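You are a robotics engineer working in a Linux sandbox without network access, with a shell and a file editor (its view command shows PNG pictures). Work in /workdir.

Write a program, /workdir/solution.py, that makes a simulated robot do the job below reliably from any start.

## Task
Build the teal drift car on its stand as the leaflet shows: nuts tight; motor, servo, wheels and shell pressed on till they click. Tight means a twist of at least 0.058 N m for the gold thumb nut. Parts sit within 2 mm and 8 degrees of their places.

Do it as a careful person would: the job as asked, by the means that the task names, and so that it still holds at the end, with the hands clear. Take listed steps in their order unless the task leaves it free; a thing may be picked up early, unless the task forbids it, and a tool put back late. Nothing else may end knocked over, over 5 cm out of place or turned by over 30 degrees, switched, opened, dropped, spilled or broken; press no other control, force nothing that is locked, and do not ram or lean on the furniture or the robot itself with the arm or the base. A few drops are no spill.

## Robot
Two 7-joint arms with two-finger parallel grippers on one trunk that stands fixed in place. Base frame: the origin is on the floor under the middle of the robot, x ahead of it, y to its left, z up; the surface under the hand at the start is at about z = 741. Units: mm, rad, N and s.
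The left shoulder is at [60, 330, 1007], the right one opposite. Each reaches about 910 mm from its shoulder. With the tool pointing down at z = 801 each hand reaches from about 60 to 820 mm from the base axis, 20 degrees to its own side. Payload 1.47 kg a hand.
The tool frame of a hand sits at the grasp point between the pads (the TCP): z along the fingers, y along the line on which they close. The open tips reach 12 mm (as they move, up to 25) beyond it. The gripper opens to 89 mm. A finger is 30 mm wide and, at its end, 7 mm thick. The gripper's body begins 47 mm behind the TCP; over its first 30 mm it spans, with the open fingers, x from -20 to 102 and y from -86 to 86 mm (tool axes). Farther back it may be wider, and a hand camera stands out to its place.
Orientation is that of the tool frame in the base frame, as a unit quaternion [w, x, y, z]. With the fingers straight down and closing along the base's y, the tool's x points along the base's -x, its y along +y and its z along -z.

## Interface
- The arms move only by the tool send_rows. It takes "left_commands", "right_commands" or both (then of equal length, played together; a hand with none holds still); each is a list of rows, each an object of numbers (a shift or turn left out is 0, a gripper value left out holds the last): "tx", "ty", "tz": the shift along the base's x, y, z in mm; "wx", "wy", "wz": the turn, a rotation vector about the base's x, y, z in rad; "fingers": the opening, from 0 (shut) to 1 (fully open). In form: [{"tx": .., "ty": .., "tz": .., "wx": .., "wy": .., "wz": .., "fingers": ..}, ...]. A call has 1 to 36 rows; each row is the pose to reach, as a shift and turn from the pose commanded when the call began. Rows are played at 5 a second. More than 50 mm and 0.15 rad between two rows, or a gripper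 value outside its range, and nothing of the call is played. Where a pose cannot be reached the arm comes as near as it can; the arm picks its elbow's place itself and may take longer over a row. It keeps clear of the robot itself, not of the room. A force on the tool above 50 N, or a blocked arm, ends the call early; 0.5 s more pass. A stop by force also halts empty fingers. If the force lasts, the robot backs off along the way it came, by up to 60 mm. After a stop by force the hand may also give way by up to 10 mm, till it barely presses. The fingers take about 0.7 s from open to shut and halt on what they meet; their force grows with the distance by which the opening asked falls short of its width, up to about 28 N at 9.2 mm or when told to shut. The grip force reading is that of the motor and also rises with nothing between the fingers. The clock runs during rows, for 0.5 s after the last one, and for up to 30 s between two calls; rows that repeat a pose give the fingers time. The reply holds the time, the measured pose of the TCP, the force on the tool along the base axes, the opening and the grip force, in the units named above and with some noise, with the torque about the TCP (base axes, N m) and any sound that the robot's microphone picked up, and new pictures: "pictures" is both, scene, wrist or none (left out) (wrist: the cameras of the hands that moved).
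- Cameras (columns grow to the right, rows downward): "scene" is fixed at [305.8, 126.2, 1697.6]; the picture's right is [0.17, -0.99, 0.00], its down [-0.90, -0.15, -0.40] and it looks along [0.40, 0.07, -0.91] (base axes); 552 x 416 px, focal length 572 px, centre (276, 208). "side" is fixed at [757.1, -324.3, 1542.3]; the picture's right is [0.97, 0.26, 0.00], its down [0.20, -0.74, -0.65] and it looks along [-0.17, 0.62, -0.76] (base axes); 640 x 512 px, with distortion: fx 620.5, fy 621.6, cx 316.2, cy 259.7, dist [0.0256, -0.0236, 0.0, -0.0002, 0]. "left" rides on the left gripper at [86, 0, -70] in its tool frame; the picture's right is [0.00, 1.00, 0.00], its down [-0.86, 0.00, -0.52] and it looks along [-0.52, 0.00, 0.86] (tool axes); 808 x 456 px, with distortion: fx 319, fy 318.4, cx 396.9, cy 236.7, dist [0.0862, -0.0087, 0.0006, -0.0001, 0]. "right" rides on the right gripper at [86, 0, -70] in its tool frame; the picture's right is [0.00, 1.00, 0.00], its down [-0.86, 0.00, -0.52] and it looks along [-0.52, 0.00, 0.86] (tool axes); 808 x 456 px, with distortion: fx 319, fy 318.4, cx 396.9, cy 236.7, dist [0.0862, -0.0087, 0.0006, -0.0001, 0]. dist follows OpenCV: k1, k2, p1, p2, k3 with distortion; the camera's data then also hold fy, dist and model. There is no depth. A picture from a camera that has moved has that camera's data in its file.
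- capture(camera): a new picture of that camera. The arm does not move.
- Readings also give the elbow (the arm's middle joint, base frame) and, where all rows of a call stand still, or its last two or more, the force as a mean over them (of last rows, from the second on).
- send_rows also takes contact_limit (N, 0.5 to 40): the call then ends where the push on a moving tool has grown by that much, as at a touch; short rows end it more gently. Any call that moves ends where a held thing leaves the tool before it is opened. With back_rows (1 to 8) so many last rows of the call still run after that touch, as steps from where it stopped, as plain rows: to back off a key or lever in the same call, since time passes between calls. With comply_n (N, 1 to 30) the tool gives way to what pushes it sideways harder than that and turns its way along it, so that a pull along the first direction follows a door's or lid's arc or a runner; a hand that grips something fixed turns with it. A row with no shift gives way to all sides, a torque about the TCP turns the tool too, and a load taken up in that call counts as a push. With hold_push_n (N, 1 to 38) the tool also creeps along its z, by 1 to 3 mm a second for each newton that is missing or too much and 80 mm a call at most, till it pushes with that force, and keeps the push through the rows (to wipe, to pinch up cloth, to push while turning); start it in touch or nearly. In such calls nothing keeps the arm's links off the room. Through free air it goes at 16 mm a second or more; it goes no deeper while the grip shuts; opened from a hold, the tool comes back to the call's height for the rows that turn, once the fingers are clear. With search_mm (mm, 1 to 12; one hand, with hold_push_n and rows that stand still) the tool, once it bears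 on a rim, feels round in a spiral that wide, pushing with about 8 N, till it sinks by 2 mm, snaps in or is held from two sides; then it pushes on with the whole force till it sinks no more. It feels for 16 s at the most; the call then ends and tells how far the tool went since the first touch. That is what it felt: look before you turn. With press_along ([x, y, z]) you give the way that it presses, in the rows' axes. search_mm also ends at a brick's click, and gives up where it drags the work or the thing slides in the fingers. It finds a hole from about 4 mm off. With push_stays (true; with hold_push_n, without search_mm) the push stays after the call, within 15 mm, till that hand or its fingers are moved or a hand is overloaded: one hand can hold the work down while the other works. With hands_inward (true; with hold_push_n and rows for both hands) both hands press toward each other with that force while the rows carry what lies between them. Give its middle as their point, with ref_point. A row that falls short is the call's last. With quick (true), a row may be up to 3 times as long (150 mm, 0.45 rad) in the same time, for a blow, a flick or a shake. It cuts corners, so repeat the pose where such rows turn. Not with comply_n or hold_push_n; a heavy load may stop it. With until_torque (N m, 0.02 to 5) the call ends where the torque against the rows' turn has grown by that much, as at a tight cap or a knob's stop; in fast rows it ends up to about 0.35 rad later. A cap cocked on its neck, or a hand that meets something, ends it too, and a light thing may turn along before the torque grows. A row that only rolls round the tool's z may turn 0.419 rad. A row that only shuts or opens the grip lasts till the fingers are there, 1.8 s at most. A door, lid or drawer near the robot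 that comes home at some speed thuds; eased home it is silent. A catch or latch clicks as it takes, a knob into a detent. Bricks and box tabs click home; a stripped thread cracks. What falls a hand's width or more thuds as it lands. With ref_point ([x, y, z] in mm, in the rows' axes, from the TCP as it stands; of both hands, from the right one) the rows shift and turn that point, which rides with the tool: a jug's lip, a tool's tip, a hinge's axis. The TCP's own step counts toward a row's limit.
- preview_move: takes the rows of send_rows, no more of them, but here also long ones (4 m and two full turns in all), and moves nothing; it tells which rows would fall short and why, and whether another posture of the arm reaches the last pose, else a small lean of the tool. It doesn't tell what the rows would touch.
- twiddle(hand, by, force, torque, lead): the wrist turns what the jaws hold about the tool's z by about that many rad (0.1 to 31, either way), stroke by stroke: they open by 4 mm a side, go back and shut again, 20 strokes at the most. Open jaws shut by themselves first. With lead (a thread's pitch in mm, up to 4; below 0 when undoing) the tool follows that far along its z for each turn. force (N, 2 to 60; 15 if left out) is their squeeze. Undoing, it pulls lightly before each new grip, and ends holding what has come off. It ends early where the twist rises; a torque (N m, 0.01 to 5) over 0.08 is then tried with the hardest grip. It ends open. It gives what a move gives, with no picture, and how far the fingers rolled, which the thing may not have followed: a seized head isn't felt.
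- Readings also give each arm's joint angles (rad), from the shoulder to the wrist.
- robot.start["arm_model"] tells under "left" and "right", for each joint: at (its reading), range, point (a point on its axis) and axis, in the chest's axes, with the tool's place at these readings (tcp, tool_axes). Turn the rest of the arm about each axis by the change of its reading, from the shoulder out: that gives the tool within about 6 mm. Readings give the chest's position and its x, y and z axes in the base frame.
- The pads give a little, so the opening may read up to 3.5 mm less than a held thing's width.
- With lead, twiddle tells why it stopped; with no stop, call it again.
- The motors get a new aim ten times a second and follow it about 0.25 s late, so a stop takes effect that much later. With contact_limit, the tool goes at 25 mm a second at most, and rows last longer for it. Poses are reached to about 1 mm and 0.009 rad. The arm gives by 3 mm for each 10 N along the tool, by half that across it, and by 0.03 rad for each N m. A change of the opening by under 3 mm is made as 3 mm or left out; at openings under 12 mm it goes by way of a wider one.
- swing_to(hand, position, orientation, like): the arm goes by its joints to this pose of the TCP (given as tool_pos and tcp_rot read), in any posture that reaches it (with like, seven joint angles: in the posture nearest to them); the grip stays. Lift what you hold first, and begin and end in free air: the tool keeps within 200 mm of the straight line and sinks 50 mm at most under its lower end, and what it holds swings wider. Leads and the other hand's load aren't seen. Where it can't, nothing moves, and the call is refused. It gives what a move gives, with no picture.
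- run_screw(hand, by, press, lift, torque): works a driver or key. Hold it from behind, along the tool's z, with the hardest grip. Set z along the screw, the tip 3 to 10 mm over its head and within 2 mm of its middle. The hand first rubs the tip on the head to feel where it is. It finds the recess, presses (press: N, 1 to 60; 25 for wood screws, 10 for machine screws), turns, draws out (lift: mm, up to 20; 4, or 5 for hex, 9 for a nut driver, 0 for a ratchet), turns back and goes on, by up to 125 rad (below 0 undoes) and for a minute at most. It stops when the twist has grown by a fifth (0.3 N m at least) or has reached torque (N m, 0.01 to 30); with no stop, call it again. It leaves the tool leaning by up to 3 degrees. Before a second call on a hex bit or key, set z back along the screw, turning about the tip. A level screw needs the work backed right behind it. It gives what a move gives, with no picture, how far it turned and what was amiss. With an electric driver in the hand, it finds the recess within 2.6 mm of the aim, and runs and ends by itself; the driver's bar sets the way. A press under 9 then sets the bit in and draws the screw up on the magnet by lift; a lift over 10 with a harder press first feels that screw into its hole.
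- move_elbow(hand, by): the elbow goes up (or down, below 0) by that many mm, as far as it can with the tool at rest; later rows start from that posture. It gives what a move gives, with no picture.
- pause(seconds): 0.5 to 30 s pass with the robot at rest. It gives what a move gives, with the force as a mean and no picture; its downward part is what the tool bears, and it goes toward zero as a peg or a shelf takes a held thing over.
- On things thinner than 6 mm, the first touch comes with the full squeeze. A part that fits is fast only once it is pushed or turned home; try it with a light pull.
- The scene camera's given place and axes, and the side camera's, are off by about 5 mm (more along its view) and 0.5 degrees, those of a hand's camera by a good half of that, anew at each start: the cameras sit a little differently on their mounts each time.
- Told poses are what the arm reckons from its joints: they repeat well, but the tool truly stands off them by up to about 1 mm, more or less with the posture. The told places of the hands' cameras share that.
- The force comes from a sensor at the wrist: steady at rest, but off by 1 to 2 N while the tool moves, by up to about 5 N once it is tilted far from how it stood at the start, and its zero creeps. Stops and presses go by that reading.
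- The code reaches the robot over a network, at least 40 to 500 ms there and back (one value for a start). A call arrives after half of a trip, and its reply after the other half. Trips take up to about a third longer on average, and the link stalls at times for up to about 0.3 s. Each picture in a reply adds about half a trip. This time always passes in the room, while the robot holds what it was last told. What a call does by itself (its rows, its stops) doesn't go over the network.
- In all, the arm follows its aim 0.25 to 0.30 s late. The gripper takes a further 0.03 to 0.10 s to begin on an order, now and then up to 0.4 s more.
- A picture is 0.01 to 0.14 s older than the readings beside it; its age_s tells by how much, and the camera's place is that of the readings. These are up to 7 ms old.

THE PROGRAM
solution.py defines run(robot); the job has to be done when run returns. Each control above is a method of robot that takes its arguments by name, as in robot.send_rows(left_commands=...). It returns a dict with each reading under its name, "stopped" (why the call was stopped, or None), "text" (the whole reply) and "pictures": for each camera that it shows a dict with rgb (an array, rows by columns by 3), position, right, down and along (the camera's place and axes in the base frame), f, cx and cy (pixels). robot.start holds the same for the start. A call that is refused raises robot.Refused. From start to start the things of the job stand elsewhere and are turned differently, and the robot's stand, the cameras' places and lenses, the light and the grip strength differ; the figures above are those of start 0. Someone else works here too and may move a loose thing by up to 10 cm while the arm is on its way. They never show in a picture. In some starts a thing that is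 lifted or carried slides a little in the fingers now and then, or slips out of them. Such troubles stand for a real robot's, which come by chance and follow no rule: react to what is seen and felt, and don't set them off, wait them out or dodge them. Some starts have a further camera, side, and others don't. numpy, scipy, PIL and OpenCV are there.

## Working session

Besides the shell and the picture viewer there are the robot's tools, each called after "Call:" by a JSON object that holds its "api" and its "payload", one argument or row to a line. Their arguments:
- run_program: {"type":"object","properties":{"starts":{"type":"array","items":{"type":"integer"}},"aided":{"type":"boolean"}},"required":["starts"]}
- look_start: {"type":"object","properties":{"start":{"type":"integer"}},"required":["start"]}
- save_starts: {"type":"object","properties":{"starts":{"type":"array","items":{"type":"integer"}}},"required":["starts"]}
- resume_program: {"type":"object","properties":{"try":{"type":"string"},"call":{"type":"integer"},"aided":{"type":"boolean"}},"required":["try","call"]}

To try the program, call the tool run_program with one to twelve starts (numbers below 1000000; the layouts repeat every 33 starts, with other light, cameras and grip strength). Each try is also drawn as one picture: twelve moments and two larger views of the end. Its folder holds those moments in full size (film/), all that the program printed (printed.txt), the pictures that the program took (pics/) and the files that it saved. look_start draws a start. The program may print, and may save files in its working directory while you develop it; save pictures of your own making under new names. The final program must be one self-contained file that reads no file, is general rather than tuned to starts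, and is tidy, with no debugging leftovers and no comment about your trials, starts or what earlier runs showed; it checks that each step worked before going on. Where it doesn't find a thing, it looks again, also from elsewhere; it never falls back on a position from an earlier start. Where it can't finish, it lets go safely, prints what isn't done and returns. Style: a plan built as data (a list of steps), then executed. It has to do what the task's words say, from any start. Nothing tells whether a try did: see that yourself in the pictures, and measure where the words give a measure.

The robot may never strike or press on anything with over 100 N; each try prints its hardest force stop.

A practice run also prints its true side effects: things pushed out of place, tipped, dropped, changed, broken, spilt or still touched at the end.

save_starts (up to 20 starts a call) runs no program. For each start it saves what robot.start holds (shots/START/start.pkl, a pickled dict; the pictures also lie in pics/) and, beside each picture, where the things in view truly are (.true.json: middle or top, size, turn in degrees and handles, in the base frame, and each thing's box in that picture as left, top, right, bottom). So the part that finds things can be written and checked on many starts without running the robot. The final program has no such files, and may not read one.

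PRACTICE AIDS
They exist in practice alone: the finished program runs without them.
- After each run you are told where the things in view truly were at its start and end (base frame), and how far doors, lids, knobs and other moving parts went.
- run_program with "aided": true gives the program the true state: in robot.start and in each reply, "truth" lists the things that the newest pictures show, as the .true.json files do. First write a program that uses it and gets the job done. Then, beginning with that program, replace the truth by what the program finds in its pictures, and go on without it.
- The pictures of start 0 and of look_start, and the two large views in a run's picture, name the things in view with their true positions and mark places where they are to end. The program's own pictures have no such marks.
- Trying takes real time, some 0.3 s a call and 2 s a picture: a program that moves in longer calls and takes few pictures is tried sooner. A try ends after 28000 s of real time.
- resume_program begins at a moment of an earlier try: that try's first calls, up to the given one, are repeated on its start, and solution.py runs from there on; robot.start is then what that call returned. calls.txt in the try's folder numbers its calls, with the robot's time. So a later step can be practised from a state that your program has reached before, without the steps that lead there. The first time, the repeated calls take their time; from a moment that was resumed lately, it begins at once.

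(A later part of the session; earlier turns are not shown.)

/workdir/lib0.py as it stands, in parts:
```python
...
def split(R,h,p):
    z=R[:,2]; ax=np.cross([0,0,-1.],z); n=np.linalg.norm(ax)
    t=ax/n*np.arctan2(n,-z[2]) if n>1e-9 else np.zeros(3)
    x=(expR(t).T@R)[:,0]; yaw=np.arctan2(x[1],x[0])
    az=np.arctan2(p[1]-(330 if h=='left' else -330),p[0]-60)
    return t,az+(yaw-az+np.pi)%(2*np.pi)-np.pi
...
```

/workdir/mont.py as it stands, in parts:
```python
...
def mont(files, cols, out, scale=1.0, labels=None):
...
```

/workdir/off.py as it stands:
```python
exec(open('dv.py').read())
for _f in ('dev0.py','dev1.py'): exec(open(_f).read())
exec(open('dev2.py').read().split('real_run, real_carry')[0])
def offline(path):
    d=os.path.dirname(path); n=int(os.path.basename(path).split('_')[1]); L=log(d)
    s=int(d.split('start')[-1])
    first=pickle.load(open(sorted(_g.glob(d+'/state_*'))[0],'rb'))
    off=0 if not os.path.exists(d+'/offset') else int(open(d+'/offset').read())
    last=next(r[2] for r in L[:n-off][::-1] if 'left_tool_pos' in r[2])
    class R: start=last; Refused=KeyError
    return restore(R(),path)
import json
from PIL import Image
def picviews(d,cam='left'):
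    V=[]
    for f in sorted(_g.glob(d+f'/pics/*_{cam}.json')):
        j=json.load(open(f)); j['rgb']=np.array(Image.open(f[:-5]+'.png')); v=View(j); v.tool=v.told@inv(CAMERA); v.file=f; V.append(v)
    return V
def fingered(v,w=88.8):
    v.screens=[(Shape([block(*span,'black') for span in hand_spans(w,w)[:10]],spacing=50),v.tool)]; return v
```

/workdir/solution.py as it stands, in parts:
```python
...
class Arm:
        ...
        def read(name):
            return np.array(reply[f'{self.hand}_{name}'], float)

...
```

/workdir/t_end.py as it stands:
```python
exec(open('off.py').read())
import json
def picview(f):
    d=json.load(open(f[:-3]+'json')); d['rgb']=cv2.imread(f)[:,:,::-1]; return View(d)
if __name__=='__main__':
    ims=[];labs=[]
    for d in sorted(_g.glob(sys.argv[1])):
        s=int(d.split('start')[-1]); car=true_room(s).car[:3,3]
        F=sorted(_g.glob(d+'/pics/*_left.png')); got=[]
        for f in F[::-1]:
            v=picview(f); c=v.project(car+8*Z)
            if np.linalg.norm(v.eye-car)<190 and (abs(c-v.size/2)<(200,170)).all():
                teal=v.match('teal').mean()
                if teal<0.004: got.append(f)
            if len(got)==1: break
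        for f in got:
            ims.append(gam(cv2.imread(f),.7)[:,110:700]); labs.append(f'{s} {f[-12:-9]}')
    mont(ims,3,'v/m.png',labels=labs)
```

Call:
{"api": "run_program", "payload": {
  "starts": [217,222,223,214,216,218,219,220]
}}

```text
start 217: the program ran to its end; ended at 1447 s after 583 calls; force stops 0; side effects: kit chassis tipped; picture: runs/042_start217/film.png
truly, at the start (base frame, mm): green speed controller middle [791.0, 111.0, 747.0], turned 20.0 degrees; yellow battery middle [784.0, 198.0, 747.0], turned 103.0 degrees; pink foam bumper middle [717.0, 393.0, 747.0], turned -135.0 degrees; red top deck middle [728.0, -16.0, 754.0], turned -77.0 degrees; orange kit motor middle [544.0, 370.0, 750.0], turned -161.0 degrees; blue steering servo middle [735.0, 142.0, 749.0], turned 6.0 degrees; gold thumb nut middle [685.0, -195.0, 748.0], turned -18.0 degrees; gold thumb nut middle [605.0, 76.0, 748.0], turned -16.0 degrees; white-spoked kit wheel middle [612.0, 266.0, 758.0], turned -32.0 degrees; white-spoked kit wheel middle [650.0, 243.0, 758.0], turned -32.0 degrees; white-spoked kit wheel middle [599.0, -14.0, 758.0], turned 176.0 degrees; white-spoked kit wheel middle [643.0, -17.0, 758.0], turned 176.0 degrees; teal body shell middle [671.0, -123.0, 764.0], turned -97.0 degrees; green start lamp middle [540.0, -340.0, 755.0], turned -81.0 degrees; red start lamp middle [608.0, -310.0, 755.0], turned -84.0 degrees; wheel rack middle [620.0, -15.0, 746.0], turned -94.0 degrees
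truly, at the end (base frame, mm): green speed controller middle [804.0, 97.0, 747.0], turned 29.0 degrees; yellow battery middle [784.0, 200.0, 747.0], turned 103.0 degrees; pink foam bumper middle [717.0, 393.0, 747.0], turned -135.0 degrees; red top deck middle [728.0, -16.0, 754.0], turned -77.0 degrees; orange kit motor middle [787.0, 105.0, 758.0], turned -37.0 degrees; blue steering servo middle [624.0, 126.0, 804.0], turned -90.0 degrees; gold thumb nut middle [685.0, -195.0, 748.0], turned -18.0 degrees; gold thumb nut middle [605.0, 76.0, 748.0], turned -16.0 degrees; white-spoked kit wheel middle [612.0, 266.0, 758.0], turned -32.0 degrees; white-spoked kit wheel middle [650.0, 243.0, 758.0], turned -32.0 degrees; white-spoked kit wheel middle [599.0, -14.0, 758.0], turned 176.0 degrees; white-spoked kit wheel middle [643.0, -17.0, 758.0], turned 176.0 degrees; teal body shell middle [671.0, -123.0, 764.0], turned -97.0 degrees; wheel rack middle [630.0, 255.0, 746.0], turned -122.0 degrees; blue gantry beam middle [552.0, -575.0, 755.0], turned -90.0 degrees; green start lamp middle [540.0, -340.0, 755.0], turned -81.0 degrees
press the servo in: the servo cannot be taken where it lies
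press the servo in: the servo cannot be taken where it lies
press the servo in: the servo cannot be taken where it lies
press the servo in: the servo cannot be taken where it lies
press the servo in: the servo does not sit right
press the servo in: the servo does not sit right
press the servo in: the servo does not sit right
press the servo in: the servo does not sit right
not done: press the servo in
not done: set the speed controller in
not done: set the battery in
not done: set the bumper on its pins
not done: set the top deck on its studs
not done: tighten the front nut
not done: tighten the rear nut
not done: press the front right wheel on
not done: press the rear right wheel on
not done: press the front left wheel on
not done: press the rear left wheel on
not done: press the shell on

start 222: the program ran to its end; ended at 1122 s after 561 calls; force stops 0; side effects: none; picture: runs/042_start222/film.png
truly, at the start (base frame, mm): green speed controller middle [684.0, 220.0, 747.0], turned 5.0 degrees; yellow battery middle [592.0, 156.0, 747.0], turned -94.0 degrees; pink foam bumper middle [805.0, 302.0, 747.0], turned 117.0 degrees; red top deck middle [770.0, 96.0, 754.0], turned -93.0 degrees; orange kit motor middle [538.0, 188.0, 750.0], turned -35.0 degrees; blue steering servo middle [571.0, 99.0, 749.0], turned -38.0 degrees; gold thumb nut middle [739.0, 255.0, 748.0], turned -179.0 degrees; gold thumb nut middle [636.0, 52.0, 748.0], turned -16.0 degrees; white-spoked kit wheel middle [572.0, 239.0, 758.0], turned 5.0 degrees; white-spoked kit wheel middle [615.0, 243.0, 758.0], turned 5.0 degrees; white-spoked kit wheel middle [630.0, -11.0, 758.0], turned -162.0 degrees; white-spoked kit wheel middle [671.0, 3.0, 758.0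], turned -162.0 degrees; teal body shell middle [583.0, -132.0, 764.0], turned -30.0 degrees; wheel rack middle [593.0, 241.0, 746.0], turned -85.0 degrees; kit chassis middle [655.0, 125.0, 810.0], turned -90.0 degrees
truly, at the end (base frame, mm): green speed controller middle [668.0, 125.0, 804.0], turned -90.0 degrees; yellow battery middle [650.0, 125.0, 804.0], turned -90.0 degrees; pink foam bumper middle [588.0, 125.0, 804.0], turned -89.0 degrees; red top deck middle [659.0, 125.0, 812.0], turned -91.0 degrees; orange kit motor middle [718.0, 123.0, 807.0], turned -90.0 degrees; blue steering servo middle [623.0, 125.0, 806.0], turned -89.0 degrees; gold thumb nut middle [683.0, 125.0, 819.0], turned 74.0 degrees; gold thumb nut middle [636.0, 125.0, 819.0], turned -108.0 degrees; white-spoked kit wheel middle [609.0, 99.0, 806.0], turned 0.0 degrees; white-spoked kit wheel middle [700.0, 99.0, 806.0], turned -15.0 degrees; white-spoked kit wheel middle [700.0, 151.0, 806.0], turned -180.0 degrees; white-spoked kit wheel middle [609.0, 151.0, 806.0], turned -180.0 degrees; teal body shell middle [654.0, 125.0, 823.0], turned -90.0 degrees; wheel rack middle [594.0, 241.0, 746.0], turned -85.0 degrees; blue gantry beam middle [552.0, -575.0, 755.0], turned -90.0 degrees; kit chassis middle [655.0, 125.0, 810.0], turned -90.0 degrees
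set the speed controller in: the speed controller is not where it was

start 223: the program ran to its end; ended at 1184 s after 574 calls; force stops 0; side effects: none; picture: runs/042_start223/film.png
truly, at the start (base frame, mm): green speed controller middle [682.0, 163.0, 747.0], turned 33.0 degrees; yellow battery middle [763.0, 296.0, 747.0], turned 60.0 degrees; pink foam bumper middle [749.0, 394.0, 747.0], turned -48.0 degrees; red top deck middle [827.0, 169.0, 754.0], turned -72.0 degrees; orange kit motor middle [634.0, 301.0, 750.0], turned -102.0 degrees; blue steering servo middle [625.0, 232.0, 749.0], turned 100.0 degrees; gold thumb nut middle [653.0, 28.0, 748.0], turned 26.0 degrees; gold thumb nut middle [680.0, 279.0, 748.0], turned 70.0 degrees; white-spoked kit wheel middle [595.0, 367.0, 758.0], turned -2.0 degrees; white-spoked kit wheel middle [639.0, 365.0, 758.0], turned -2.0 degrees; white-spoked kit wheel middle [668.0, 91.0, 758.0], turned 179.0 degrees; white-spoked kit wheel middle [712.0, 91.0, 758.0], turned 179.0 degrees; teal body shell middle [780.0, -46.0, 764.0], turned -20.0 degrees; wheel rack middle [617.0, 366.0, 746.0], turned -92.0 degrees; kit chassis middle [706.0, 225.0, 810.0], turned -90.0 degrees; green start lamp middle [590.0, -240.0, 755.0], turned -81.0 degrees
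truly, at the end (base frame, mm): green speed controller middle [719.0, 225.0, 804.0], turned 90.0 degrees; yellow battery middle [700.0, 225.0, 804.0], turned -91.0 degrees; pink foam bumper middle [639.0, 225.0, 804.0], turned -90.0 degrees; red top deck middle [710.0, 225.0, 812.0], turned -90.0 degrees; orange kit motor middle [768.0, 223.0, 807.0], turned -90.0 degrees; blue steering servo middle [674.0, 225.0, 806.0], turned -89.0 degrees; gold thumb nut middle [733.0, 225.0, 819.0], turned 48.0 degrees; white-spoked kit wheel middle [660.0, 251.0, 806.0], turned 0.0 degrees; white-spoked kit wheel middle [751.0, 251.0, 806.0], turned 0.0 degrees; white-spoked kit wheel middle [660.0, 199.0, 806.0], turned 0.0 degrees; white-spoked kit wheel middle [751.0, 199.0, 806.0], turned 0.0 degrees; teal body shell middle [704.0, 225.0, 823.0], turned -90.0 degrees; wheel rack middle [618.0, 366.0, 746.0], turned -92.0 degrees; blue gantry beam middle [602.0, -475.0, 755.0], turned -90.0 degrees; kit chassis middle [706.0, 225.0, 810.0], turned -90.0 degrees

start 214: the program ran to its end; ended at 1120 s after 545 calls; force stops 0; side effects: none; picture: runs/042_start214/film.png
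truly, at the start (base frame, mm): green speed controller middle [503.0, 344.0, 747.0], turned 69.0 degrees; yellow battery middle [538.0, 88.0, 747.0], turned -143.0 degrees; pink foam bumper middle [740.0, 371.0, 747.0], turned -169.0 degrees; red top deck middle [775.0, 86.0, 754.0], turned -58.0 degrees; orange kit motor middle [719.0, 438.0, 750.0], turned -81.0 degrees; blue steering servo middle [788.0, 276.0, 749.0], turned -112.0 degrees; gold thumb nut middle [710.0, 252.0, 748.0], turned -149.0 degrees; gold thumb nut middle [589.0, 258.0, 748.0], turned -88.0 degrees; white-spoked kit wheel middle [604.0, 322.0, 758.0], turned 11.0 degrees; white-spoked kit wheel middle [647.0, 330.0, 758.0], turned 11.0 degrees; white-spoked kit wheel middle [610.0, 67.0, 758.0], turned 161.0 degrees; white-spoked kit wheel middle [651.0, 53.0, 758.0], turned 161.0 degrees; teal body shell middle [427.0, 119.0, 762.0], turned 17.0 degrees; wheel rack middle [625.0, 326.0, 746.0], turned -79.0 degrees; kit chassis middle [656.0, 175.0, 810.0], turned -90.0 degrees
truly, at the end (base frame, mm): green speed controller middle [668.0, 175.0, 804.0], turned 91.0 degrees; yellow battery middle [650.0, 175.0, 804.0], turned -89.0 degrees; pink foam bumper middle [588.0, 174.0, 804.0], turned 91.0 degrees; red top deck middle [659.0, 175.0, 812.0], turned -90.0 degrees; orange kit motor middle [718.0, 174.0, 807.0], turned -89.0 degrees; blue steering servo middle [623.0, 175.0, 806.0], turned -89.0 degrees; gold thumb nut middle [683.0, 175.0, 819.0], turned -14.0 degrees; gold thumb nut middle [636.0, 175.0, 819.0], turned 30.0 degrees; white-spoked kit wheel middle [700.0, 202.0, 806.0], turned -179.0 degrees; white-spoked kit wheel middle [609.0, 201.0, 806.0], turned 1.0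 degrees; white-spoked kit wheel middle [701.0, 149.0, 806.0], turned 1.0 degrees; white-spoked kit wheel middle [610.0, 148.0, 806.0], turned -179.0 degrees; teal body shell middle [654.0, 175.0, 823.0], turned -90.0 degrees; wheel rack middle [625.0, 326.0, 746.0], turned -79.0 degrees; blue gantry beam middle [552.0, -525.0, 755.0], turned -90.0 degrees; kit chassis middle [655.0, 175.0, 810.0], turned -89.0 degrees
set the battery in: the part slipped out of the fingers

start 216: the program ran to its end; ended at 1191 s after 614 calls; force stops 0; side effects: none; picture: runs/042_start216/film.png
truly, at the start (base frame, mm): green speed controller middle [537.0, 223.0, 747.0], turned 132.0 degrees; yellow battery middle [755.0, 453.0, 747.0], turned 57.0 degrees; pink foam bumper middle [720.0, -40.0, 747.0], turned 123.0 degrees; red top deck middle [766.0, 162.0, 754.0], turned -99.0 degrees; orange kit motor middle [646.0, 44.0, 750.0], turned -90.0 degrees; blue steering servo middle [644.0, 252.0, 749.0], turned 89.0 degrees; gold thumb nut middle [712.0, 299.0, 748.0], turned -93.0 degrees; gold thumb nut middle [541.0, 133.0, 748.0], turned 70.0 degrees; white-spoked kit wheel middle [585.0, 346.0, 758.0], turned -23.0 degrees; white-spoked kit wheel middle [626.0, 329.0, 758.0], turned -23.0 degrees; white-spoked kit wheel middle [537.0, 55.0, 758.0], turned 180.0 degrees; white-spoked kit wheel middle [581.0, 54.0, 758.0], turned 180.0 degrees; teal body shell middle [581.0, -83.0, 764.0], turned -108.0 degrees; wheel rack middle [605.0, 338.0, 746.0], turned -113.0 degrees; kit chassis middle [655.0, 175.0, 810.0], turned -90.0 degrees; wheel rack middle [558.0, 55.0, 746.0], turned -90.0 degrees
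truly, at the end (base frame, mm): green speed controller middle [669.0, 175.0, 804.0], turned -90.0 degrees; yellow battery middle [650.0, 175.0, 804.0], turned 91.0 degrees; pink foam bumper middle [588.0, 174.0, 804.0], turned -90.0 degrees; red top deck middle [660.0, 175.0, 812.0], turned -90.0 degrees; orange kit motor middle [718.0, 174.0, 807.0], turned -89.0 degrees; blue steering servo middle [624.0, 175.0, 806.0], turned -90.0 degrees; gold thumb nut middle [637.0, 175.0, 819.0], turned 7.0 degrees; gold thumb nut middle [683.0, 175.0, 819.0], turned -142.0 degrees; white-spoked kit wheel middle [701.0, 149.0, 806.0], turned -179.0 degrees; white-spoked kit wheel middle [610.0, 148.0, 806.0], turned -179.0 degrees; white-spoked kit wheel middle [700.0, 202.0, 806.0], turned 0.0 degrees; white-spoked kit wheel middle [609.0, 201.0, 806.0], turned -179.0 degrees; teal body shell middle [654.0, 175.0, 823.0], turned -90.0 degrees; wheel rack middle [606.0, 337.0, 746.0], turned -113.0 degrees; kit chassis middle [656.0, 175.0, 810.0], turned -89.0 degrees; wheel rack middle [560.0, 55.0, 746.0], turned -90.0 degrees

start 218: the program ran to its end; ended at 1054 s after 520 calls; force stops 0; side effects: none; picture: runs/042_start218/film.png
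truly, at the start (base frame, mm): green speed controller middle [546.0, 295.0, 747.0], turned 151.0 degrees; yellow battery middle [757.0, 98.0, 747.0], turned -131.0 degrees; pink foam bumper middle [624.0, 15.0, 747.0], turned 99.0 degrees; red top deck middle [694.0, -38.0, 754.0], turned -60.0 degrees; orange kit motor middle [660.0, 73.0, 750.0], turned 174.0 degrees; blue steering servo middle [787.0, 312.0, 749.0], turned -175.0 degrees; gold thumb nut middle [625.0, 229.0, 748.0], turned 53.0 degrees; gold thumb nut middle [725.0, 155.0, 748.0], turned 116.0 degrees; white-spoked kit wheel middle [659.0, 315.0, 758.0], turned -19.0 degrees; white-spoked kit wheel middle [701.0, 300.0, 758.0], turned -19.0 degrees; white-spoked kit wheel middle [567.0, -49.0, 758.0], turned -175.0 degrees; white-spoked kit wheel middle [611.0, -45.0, 758.0], turned -175.0 degrees; teal body shell middle [519.0, 130.0, 764.0], turned 38.0 degrees; wheel rack middle [588.0, -47.0, 746.0], turned -85.0 degrees
truly, at the end (base frame, mm): green speed controller middle [669.0, 126.0, 804.0], turned -90.0 degrees; yellow battery middle [650.0, 126.0, 804.0], turned -90.0 degrees; pink foam bumper middle [588.0, 125.0, 804.0], turned 90.0 degrees; red top deck middle [660.0, 126.0, 812.0], turned -90.0 degrees; orange kit motor middle [718.0, 124.0, 807.0], turned -90.0 degrees; blue steering servo middle [624.0, 125.0, 806.0], turned -90.0 degrees; gold thumb nut middle [637.0, 125.0, 819.0], turned 88.0 degrees; gold thumb nut middle [683.0, 126.0, 819.0], turned 129.0 degrees; white-spoked kit wheel middle [701.0, 152.0, 806.0], turned -180.0 degrees; white-spoked kit wheel middle [610.0, 151.0, 806.0], turned 0.0 degrees; white-spoked kit wheel middle [701.0, 100.0, 806.0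], turned 0.0 degrees; white-spoked kit wheel middle [610.0, 99.0, 806.0], turned -180.0 degrees; teal body shell middle [654.0, 125.0, 823.0], turned -90.0 degrees; kit chassis middle [656.0, 125.0, 810.0], turned -90.0 degrees; wheel rack middle [680.0, 307.0, 746.0], turned -109.0 degrees; red start lamp middle [608.0, -310.0, 755.0], turned -84.0 degrees

start 219: the program ran to its end; ended at 1255 s after 588 calls; force stops 0; side effects: none; picture: runs/042_start219/film.png
truly, at the start (base frame, mm): green speed controller middle [665.0, 207.0, 747.0], turned -175.0 degrees; yellow battery middle [589.0, 413.0, 747.0], turned -67.0 degrees; pink foam bumper middle [809.0, 178.0, 747.0], turned -17.0 degrees; red top deck middle [770.0, 25.0, 754.0], turned -92.0 degrees; orange kit motor middle [793.0, 396.0, 750.0], turned -114.0 degrees; blue steering servo middle [551.0, 302.0, 749.0], turned -112.0 degrees; gold thumb nut middle [655.0, -80.0, 748.0], turned -18.0 degrees; gold thumb nut middle [738.0, 220.0, 748.0], turned 144.0 degrees; white-spoked kit wheel middle [650.0, 311.0, 758.0], turned 11.0 degrees; white-spoked kit wheel middle [693.0, 319.0, 758.0], turned 11.0 degrees; white-spoked kit wheel middle [585.0, -11.0, 758.0], turned 156.0 degrees; white-spoked kit wheel middle [625.0, -29.0, 758.0], turned 156.0 degrees; teal body shell middle [547.0, 160.0, 764.0], turned 40.0 degrees; wheel rack middle [604.0, -20.0, 746.0], turned -114.0 degrees; wheel rack middle [671.0, 315.0, 746.0], turned -79.0 degrees; kit chassis middle [656.0, 125.0, 810.0], turned -90.0 degrees
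truly, at the end (base frame, mm): green speed controller middle [669.0, 125.0, 804.0], turned 90.0 degrees; yellow battery middle [651.0, 125.0, 804.0], turned 90.0 degrees; pink foam bumper middle [588.0, 125.0, 804.0], turned -90.0 degrees; red top deck middle [660.0, 125.0, 812.0], turned -90.0 degrees; orange kit motor middle [718.0, 123.0, 807.0], turned -90.0 degrees; blue steering servo middle [624.0, 125.0, 806.0], turned -90.0 degrees; gold thumb nut middle [683.0, 125.0, 819.0], turned -12.0 degrees; gold thumb nut middle [637.0, 125.0, 819.0], turned -178.0 degrees; white-spoked kit wheel middle [610.0, 151.0, 806.0], turned 0.0 degrees; white-spoked kit wheel middle [701.0, 151.0, 806.0], turned 0.0 degrees; white-spoked kit wheel middle [610.0, 99.0, 806.0], turned 180.0 degrees; white-spoked kit wheel middle [701.0, 99.0, 806.0], turned 0.0 degrees; teal body shell middle [654.0, 125.0, 823.0], turned -90.0 degrees; kit chassis middle [656.0, 125.0, 810.0], turned -90.0 degrees; wheel rack middle [671.0, 315.0, 746.0], turned -79.0 degrees; green start lamp middle [540.0, -340.0, 755.0], turned -81.0 degrees
set the speed controller in: the speed controller is not where it was

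start 220: the program ran to its end; ended at 1540 s after 617 calls; force stops 0; side effects: none; picture: runs/042_start220/film.png
truly, at the start (base frame, mm): green speed controller middle [585.0, 224.0, 747.0], turned -30.0 degrees; yellow battery middle [706.0, 366.0, 747.0], turned -38.0 degrees; pink foam bumper middle [735.0, 64.0, 747.0], turned -89.0 degrees; red top deck middle [761.0, -26.0, 754.0], turned -110.0 degrees; orange kit motor middle [538.0, 290.0, 750.0], turned 167.0 degrees; blue steering servo middle [720.0, 265.0, 749.0], turned 172.0 degrees; gold thumb nut middle [566.0, 168.0, 748.0], turned 33.0 degrees; gold thumb nut middle [443.0, 114.0, 746.0], turned 143.0 degrees; white-spoked kit wheel middle [667.0, 220.0, 758.0], turned -11.0 degrees; white-spoked kit wheel middle [710.0, 212.0, 758.0], turned -11.0 degrees; white-spoked kit wheel middle [539.0, -22.0, 758.0], turned -167.0 degrees; white-spoked kit wheel middle [582.0, -13.0, 758.0], turned -167.0 degrees; teal body shell middle [621.0, -129.0, 764.0], turned -114.0 degrees; wheel rack middle [560.0, -18.0, 746.0], turned -77.0 degrees; kit chassis middle [656.0, 125.0, 810.0], turned -90.0 degrees; green start lamp middle [540.0, -340.0, 755.0], turned -81.0 degrees
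truly, at the end (base frame, mm): green speed controller middle [669.0, 125.0, 804.0], turned 90.0 degrees; yellow battery middle [651.0, 125.0, 804.0], turned 90.0 degrees; pink foam bumper middle [588.0, 124.0, 804.0], turned 90.0 degrees; red top deck middle [660.0, 125.0, 812.0], turned -89.0 degrees; orange kit motor middle [718.0, 123.0, 807.0], turned -89.0 degrees; blue steering servo middle [624.0, 125.0, 806.0], turned -90.0 degrees; gold thumb nut middle [637.0, 125.0, 819.0], turned 80.0 degrees; white-spoked kit wheel middle [610.0, 151.0, 806.0], turned 0.0 degrees; white-spoked kit wheel middle [701.0, 152.0, 806.0], turned -180.0 degrees; white-spoked kit wheel middle [610.0, 99.0, 806.0], turned 0.0 degrees; white-spoked kit wheel middle [701.0, 99.0, 806.0], turned -180.0 degrees; teal body shell middle [654.0, 125.0, 823.0], turned -90.0 degrees; blue gantry beam middle [552.0, -575.0, 755.0], turned -90.0 degrees; kit chassis middle [656.0, 125.0, 810.0], turned -90.0 degrees; wheel rack middle [690.0, 216.0, 746.0], turned -101.0 degrees; green start lamp middle [540.0, -340.0, 755.0], turned -81.0 degrees
press the motor in: the motor is not where it was
press the front left wheel on: the part slipped out of the fingers
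```

View /workdir/runs/042_start217/film.png

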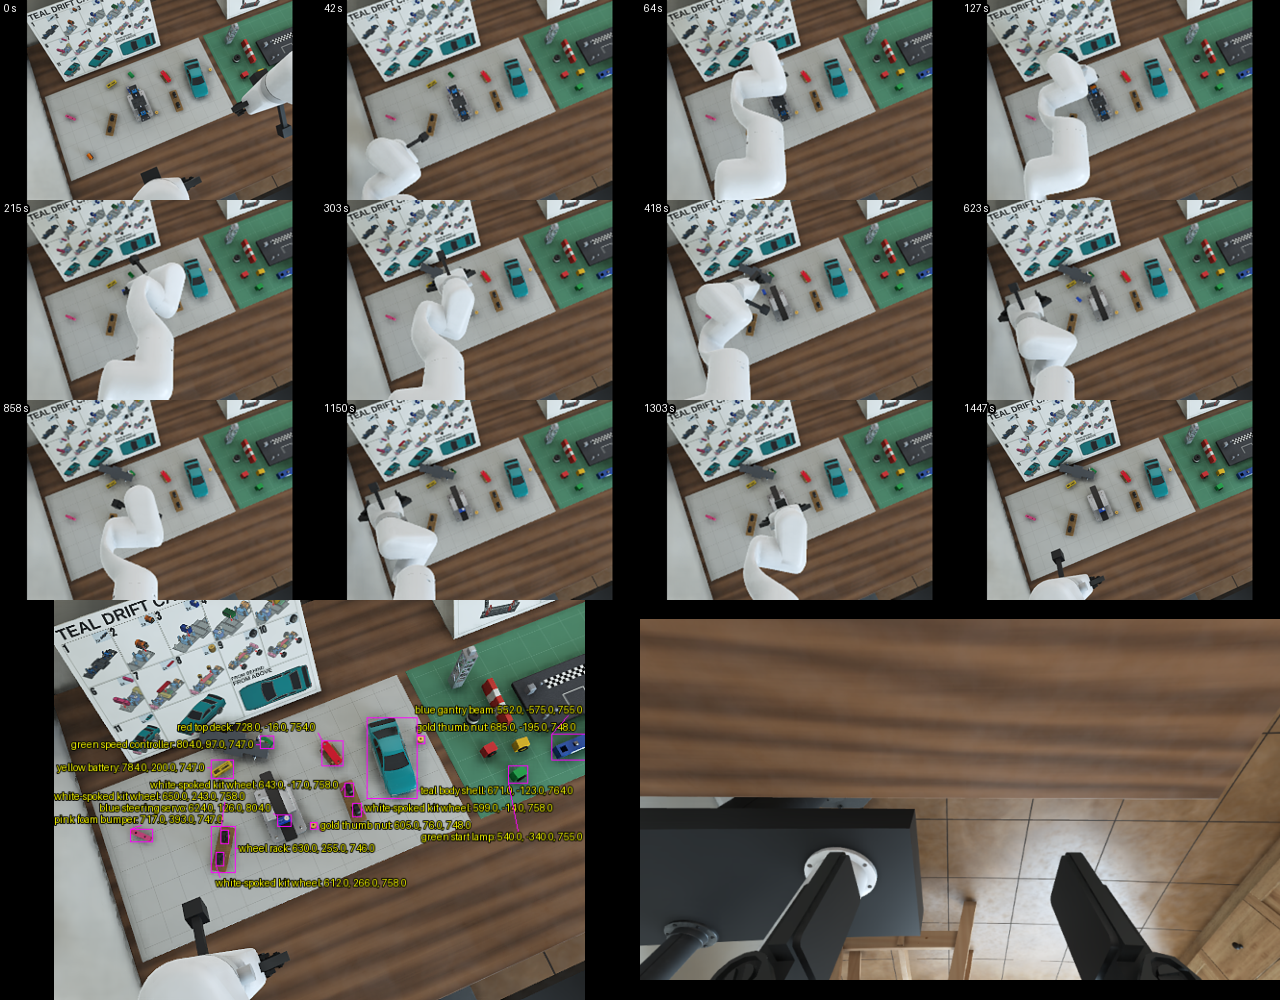

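```bash
cd /workdir && cp solution.py /tmp/final_042.py; ls runs/042_start217/pics | grep png | tr '\n' ' ' | sed 's/_left.png//g'; python - <<'EOF'
exec(open('t_end.py').read().split("if __name__")[0])
F=sorted(_g.glob('runs/042_start217/pics/*_left.png'))[1:41]
mont([cv2.resize(gam(cv2.imread(f),.7)[:,100:708],None,fx=.5,fy=.5,interpolation=cv2.INTER_AREA) for f in F],6,'v/m.png',labels=[f.split('/')[-1][:3] for f in F])
EOF
```

```text
000 000_right.png 000_scene.png 000_side.png 001_scene.png 005 007 009 012 014 017 022 025 037 040 048 052 069 078 081 083 085 088 090 094 098 102 105 110 117 119 122 124 126 128 132 136 142 145 149 151 153 156 159 161 164 166 169 174 179 186 188 190 192 194 196 200 204 209 212 216 218 220 223 225 227 230 232 235 240 245 252 255 257 259 261 263 266 270 274 276 279 281 283 287 289 291 294 299 302 304 309 311 323 331 333 336 338 340 342 345 349 352 354 357 359 361 364 366 368 372 376 379 381 386 388 397 399 405 408 410 413 415 417 419 421 424 427 430 432 434 436 438 441 444 446 448 451 455 457 459 464 466 471 473 479 482 484 487 489 491 493 495 498 501 504 506 508 510 512 514 518 520 522 525 529 531 533 538 540 545 547 553 556 558 561 563 565 567 569 571 574 577 580 582 585 587 589 592 594 596 599 603 606 608 612 614 619 621 627 630 632 
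```

View /workdir/v/m.png

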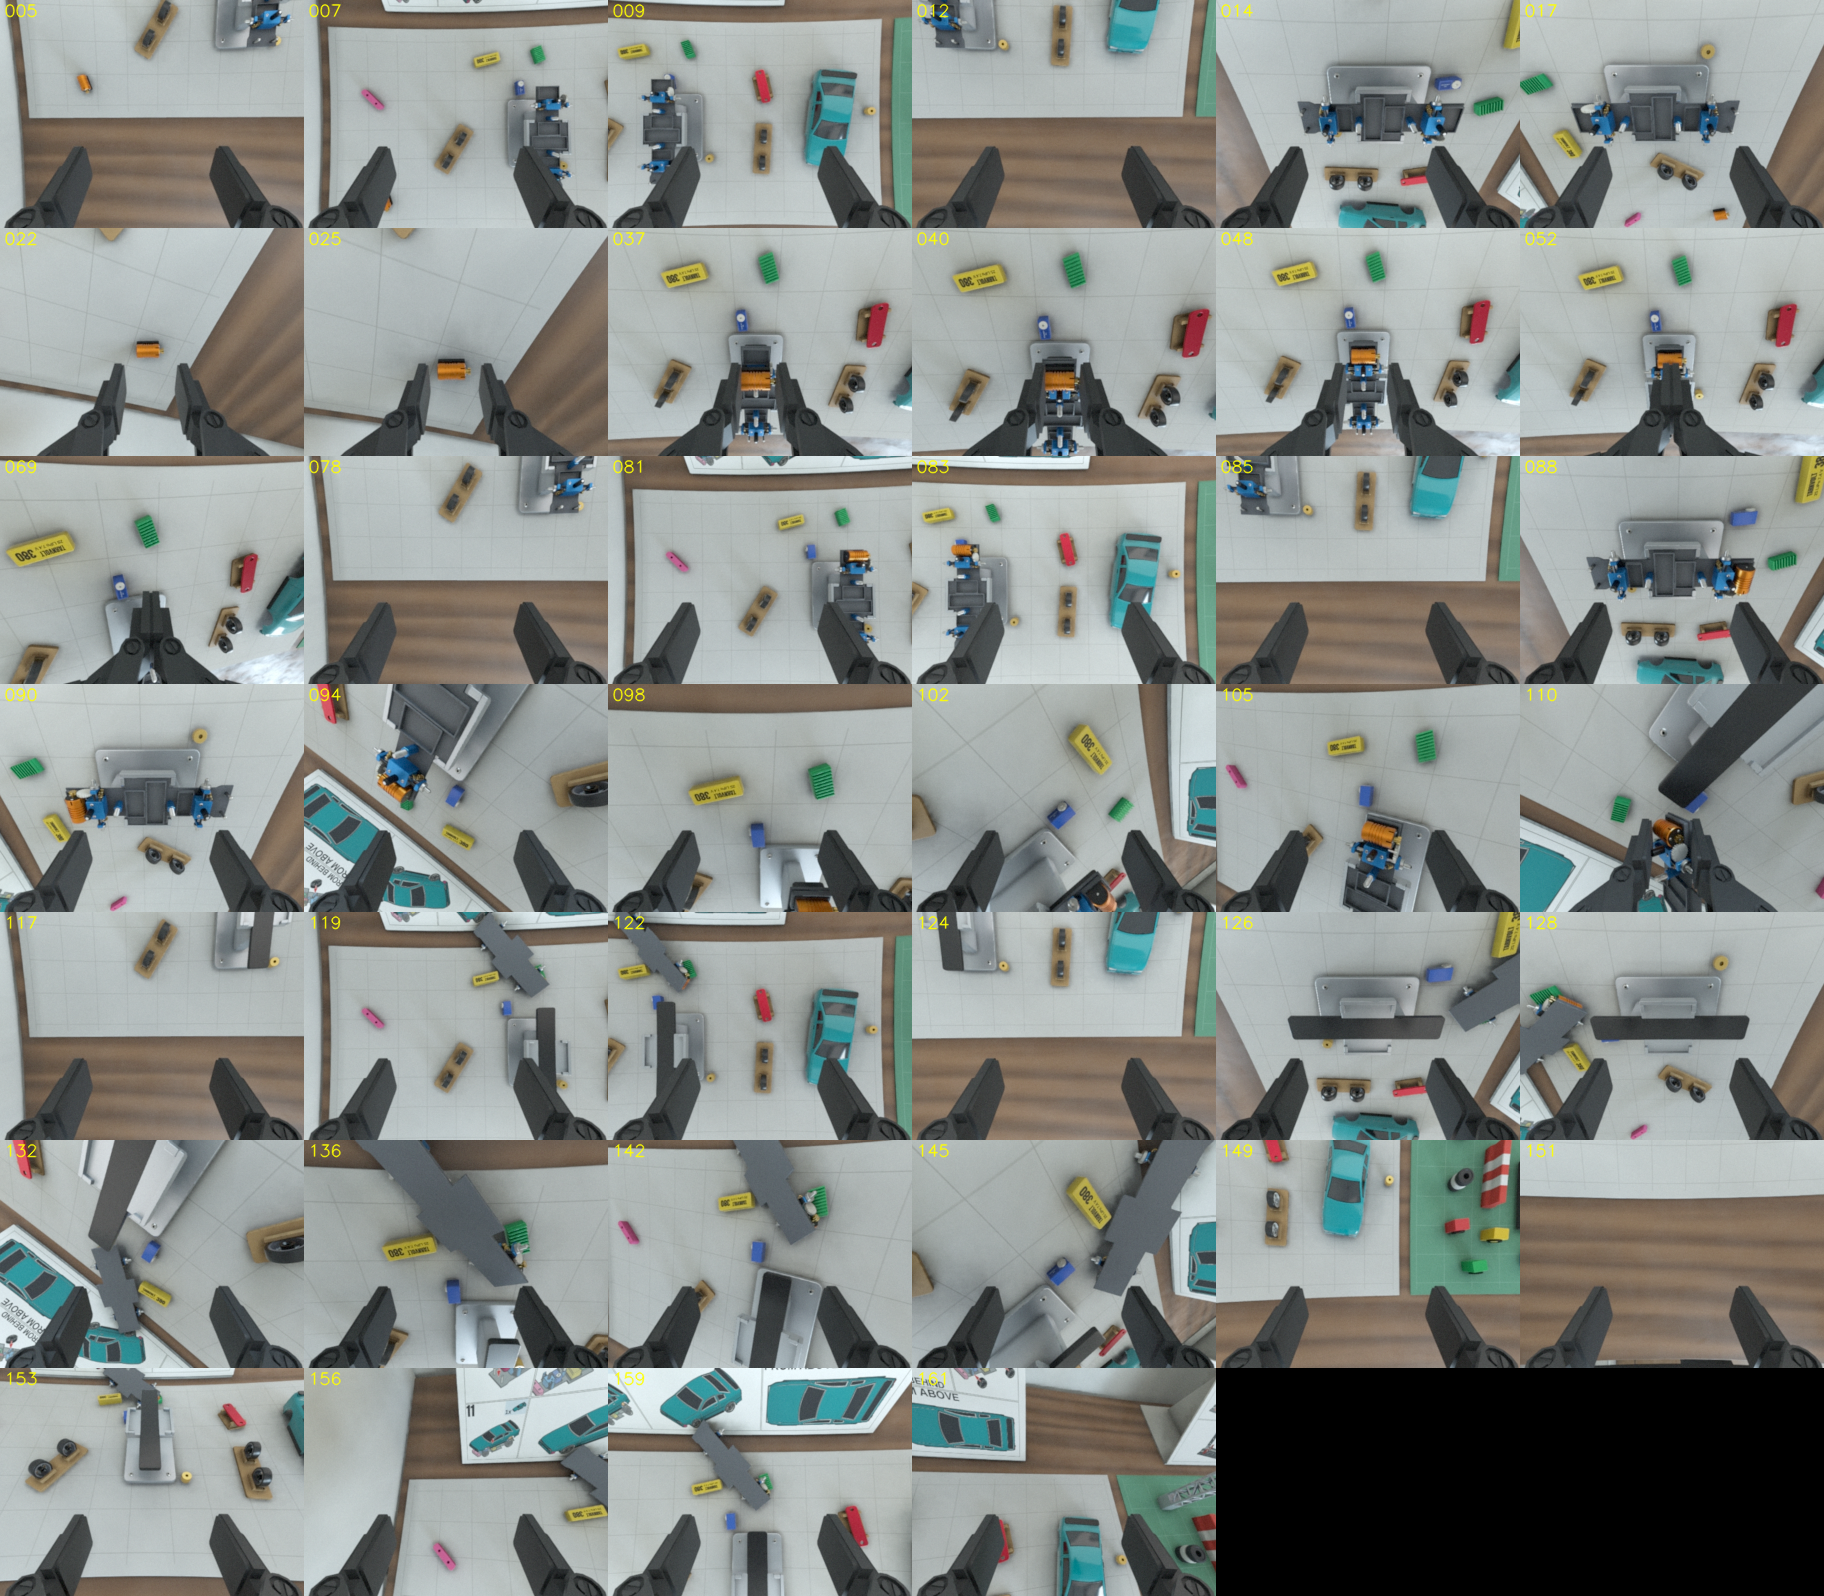

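```bash
cd /workdir && grep -n "grip(" src/h_steps.py; ls -d runs/*start151 runs/*start19 runs/*start52 runs/*start118 2>/dev/null; grep -h -A12 "== press the servo" runs/*start151/notes.txt | cut -c1-200; python sim.py 19 | cut -c1-600; grep -l " shove " runs/0[234]*/notes.txt; python - <<'EOF'
exec(open('t_end.py').read().split("if __name__")[0])
F=sorted(_g.glob('runs/042_start222/pics/*_left.png'))
G=F[-12:]
mont([gam(cv2.imread(f),.7)[60:420,200:620] for f in G],4,'v/m.png',labels=[f.split('/')[-1][:3] for f in G])
EOF
```

```text
66:            arm.grip(WIDEST)
271:        arm.grip(stance.opening)
298:            arm.grip(grip.width - 10)
302:            arm.grip(stance.opening)
312:        arm.grip(max(arm.width, thing.grip.width) + spare)
360:        arm.grip(0)
515:        arm.grip(0)
535:        arm.grip(stance.opening)
runs/023_start19
runs/028_start19
runs/029_start118
runs/030_start151
[49 76s] == press the servo in
[49 76s]  shove left [750.05 129.13 774.6 ] [165.   0.   0.] [750.05 171.13 774.6 ] 6.16
[55 118s]   shoved [750.38 170.66 775.86] [ 0.  -0.2  0. ] None
[56 120s] TROUBLE the servo cannot be taken where it lies
[81 162s]   examined servo [729.15 174.79 749.1 ] [729.33 174.66 741.81] [-0.    0.02 33.27] 0.75
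[81 162s] stock servo(729,175,749) MISSING []
[81 162s]  relocating to [520.   195.22 742.08] [ 0.  0. 30.] 2.07 5.95
[81 162s]  take servo left at [729.34 174.66 748.95] cost 1.5 axis 1 off 5 depth 3.0 tilt 0 open +12
[86 175s]   shows 0.61
[86 175s]   options [np.float64(0.61)]
[86 175s]   hover [-0.01  0.05 -0.04 -0.01  0.08 -0.18]
[88 177s]   near [-0.28 -0.13  0.01  0.    0.   -1.03] 0.94
[88 177s]   shows 0.60
start 19 [655. 125.] | servo SHOVE **FAIL the servo cannot be taken where it lies [735. 142. 749.] 47s | speed [791. 112.] reloc l2.9(ax1 o5 d-0.0 t20) -> [520. 195.] 4.3 2s | nut [ 685. -194.] reloc r1.9(ax0 o-0 d4.5 t0) -> [ 505. -135.] 2.5 15s [78s]
runs/027_start41/notes.txt
runs/027_start49/notes.txt
runs/029_start118/notes.txt
runs/030_start151/notes.txt
runs/035_start193/notes.txt
runs/039_start190/notes.txt
```

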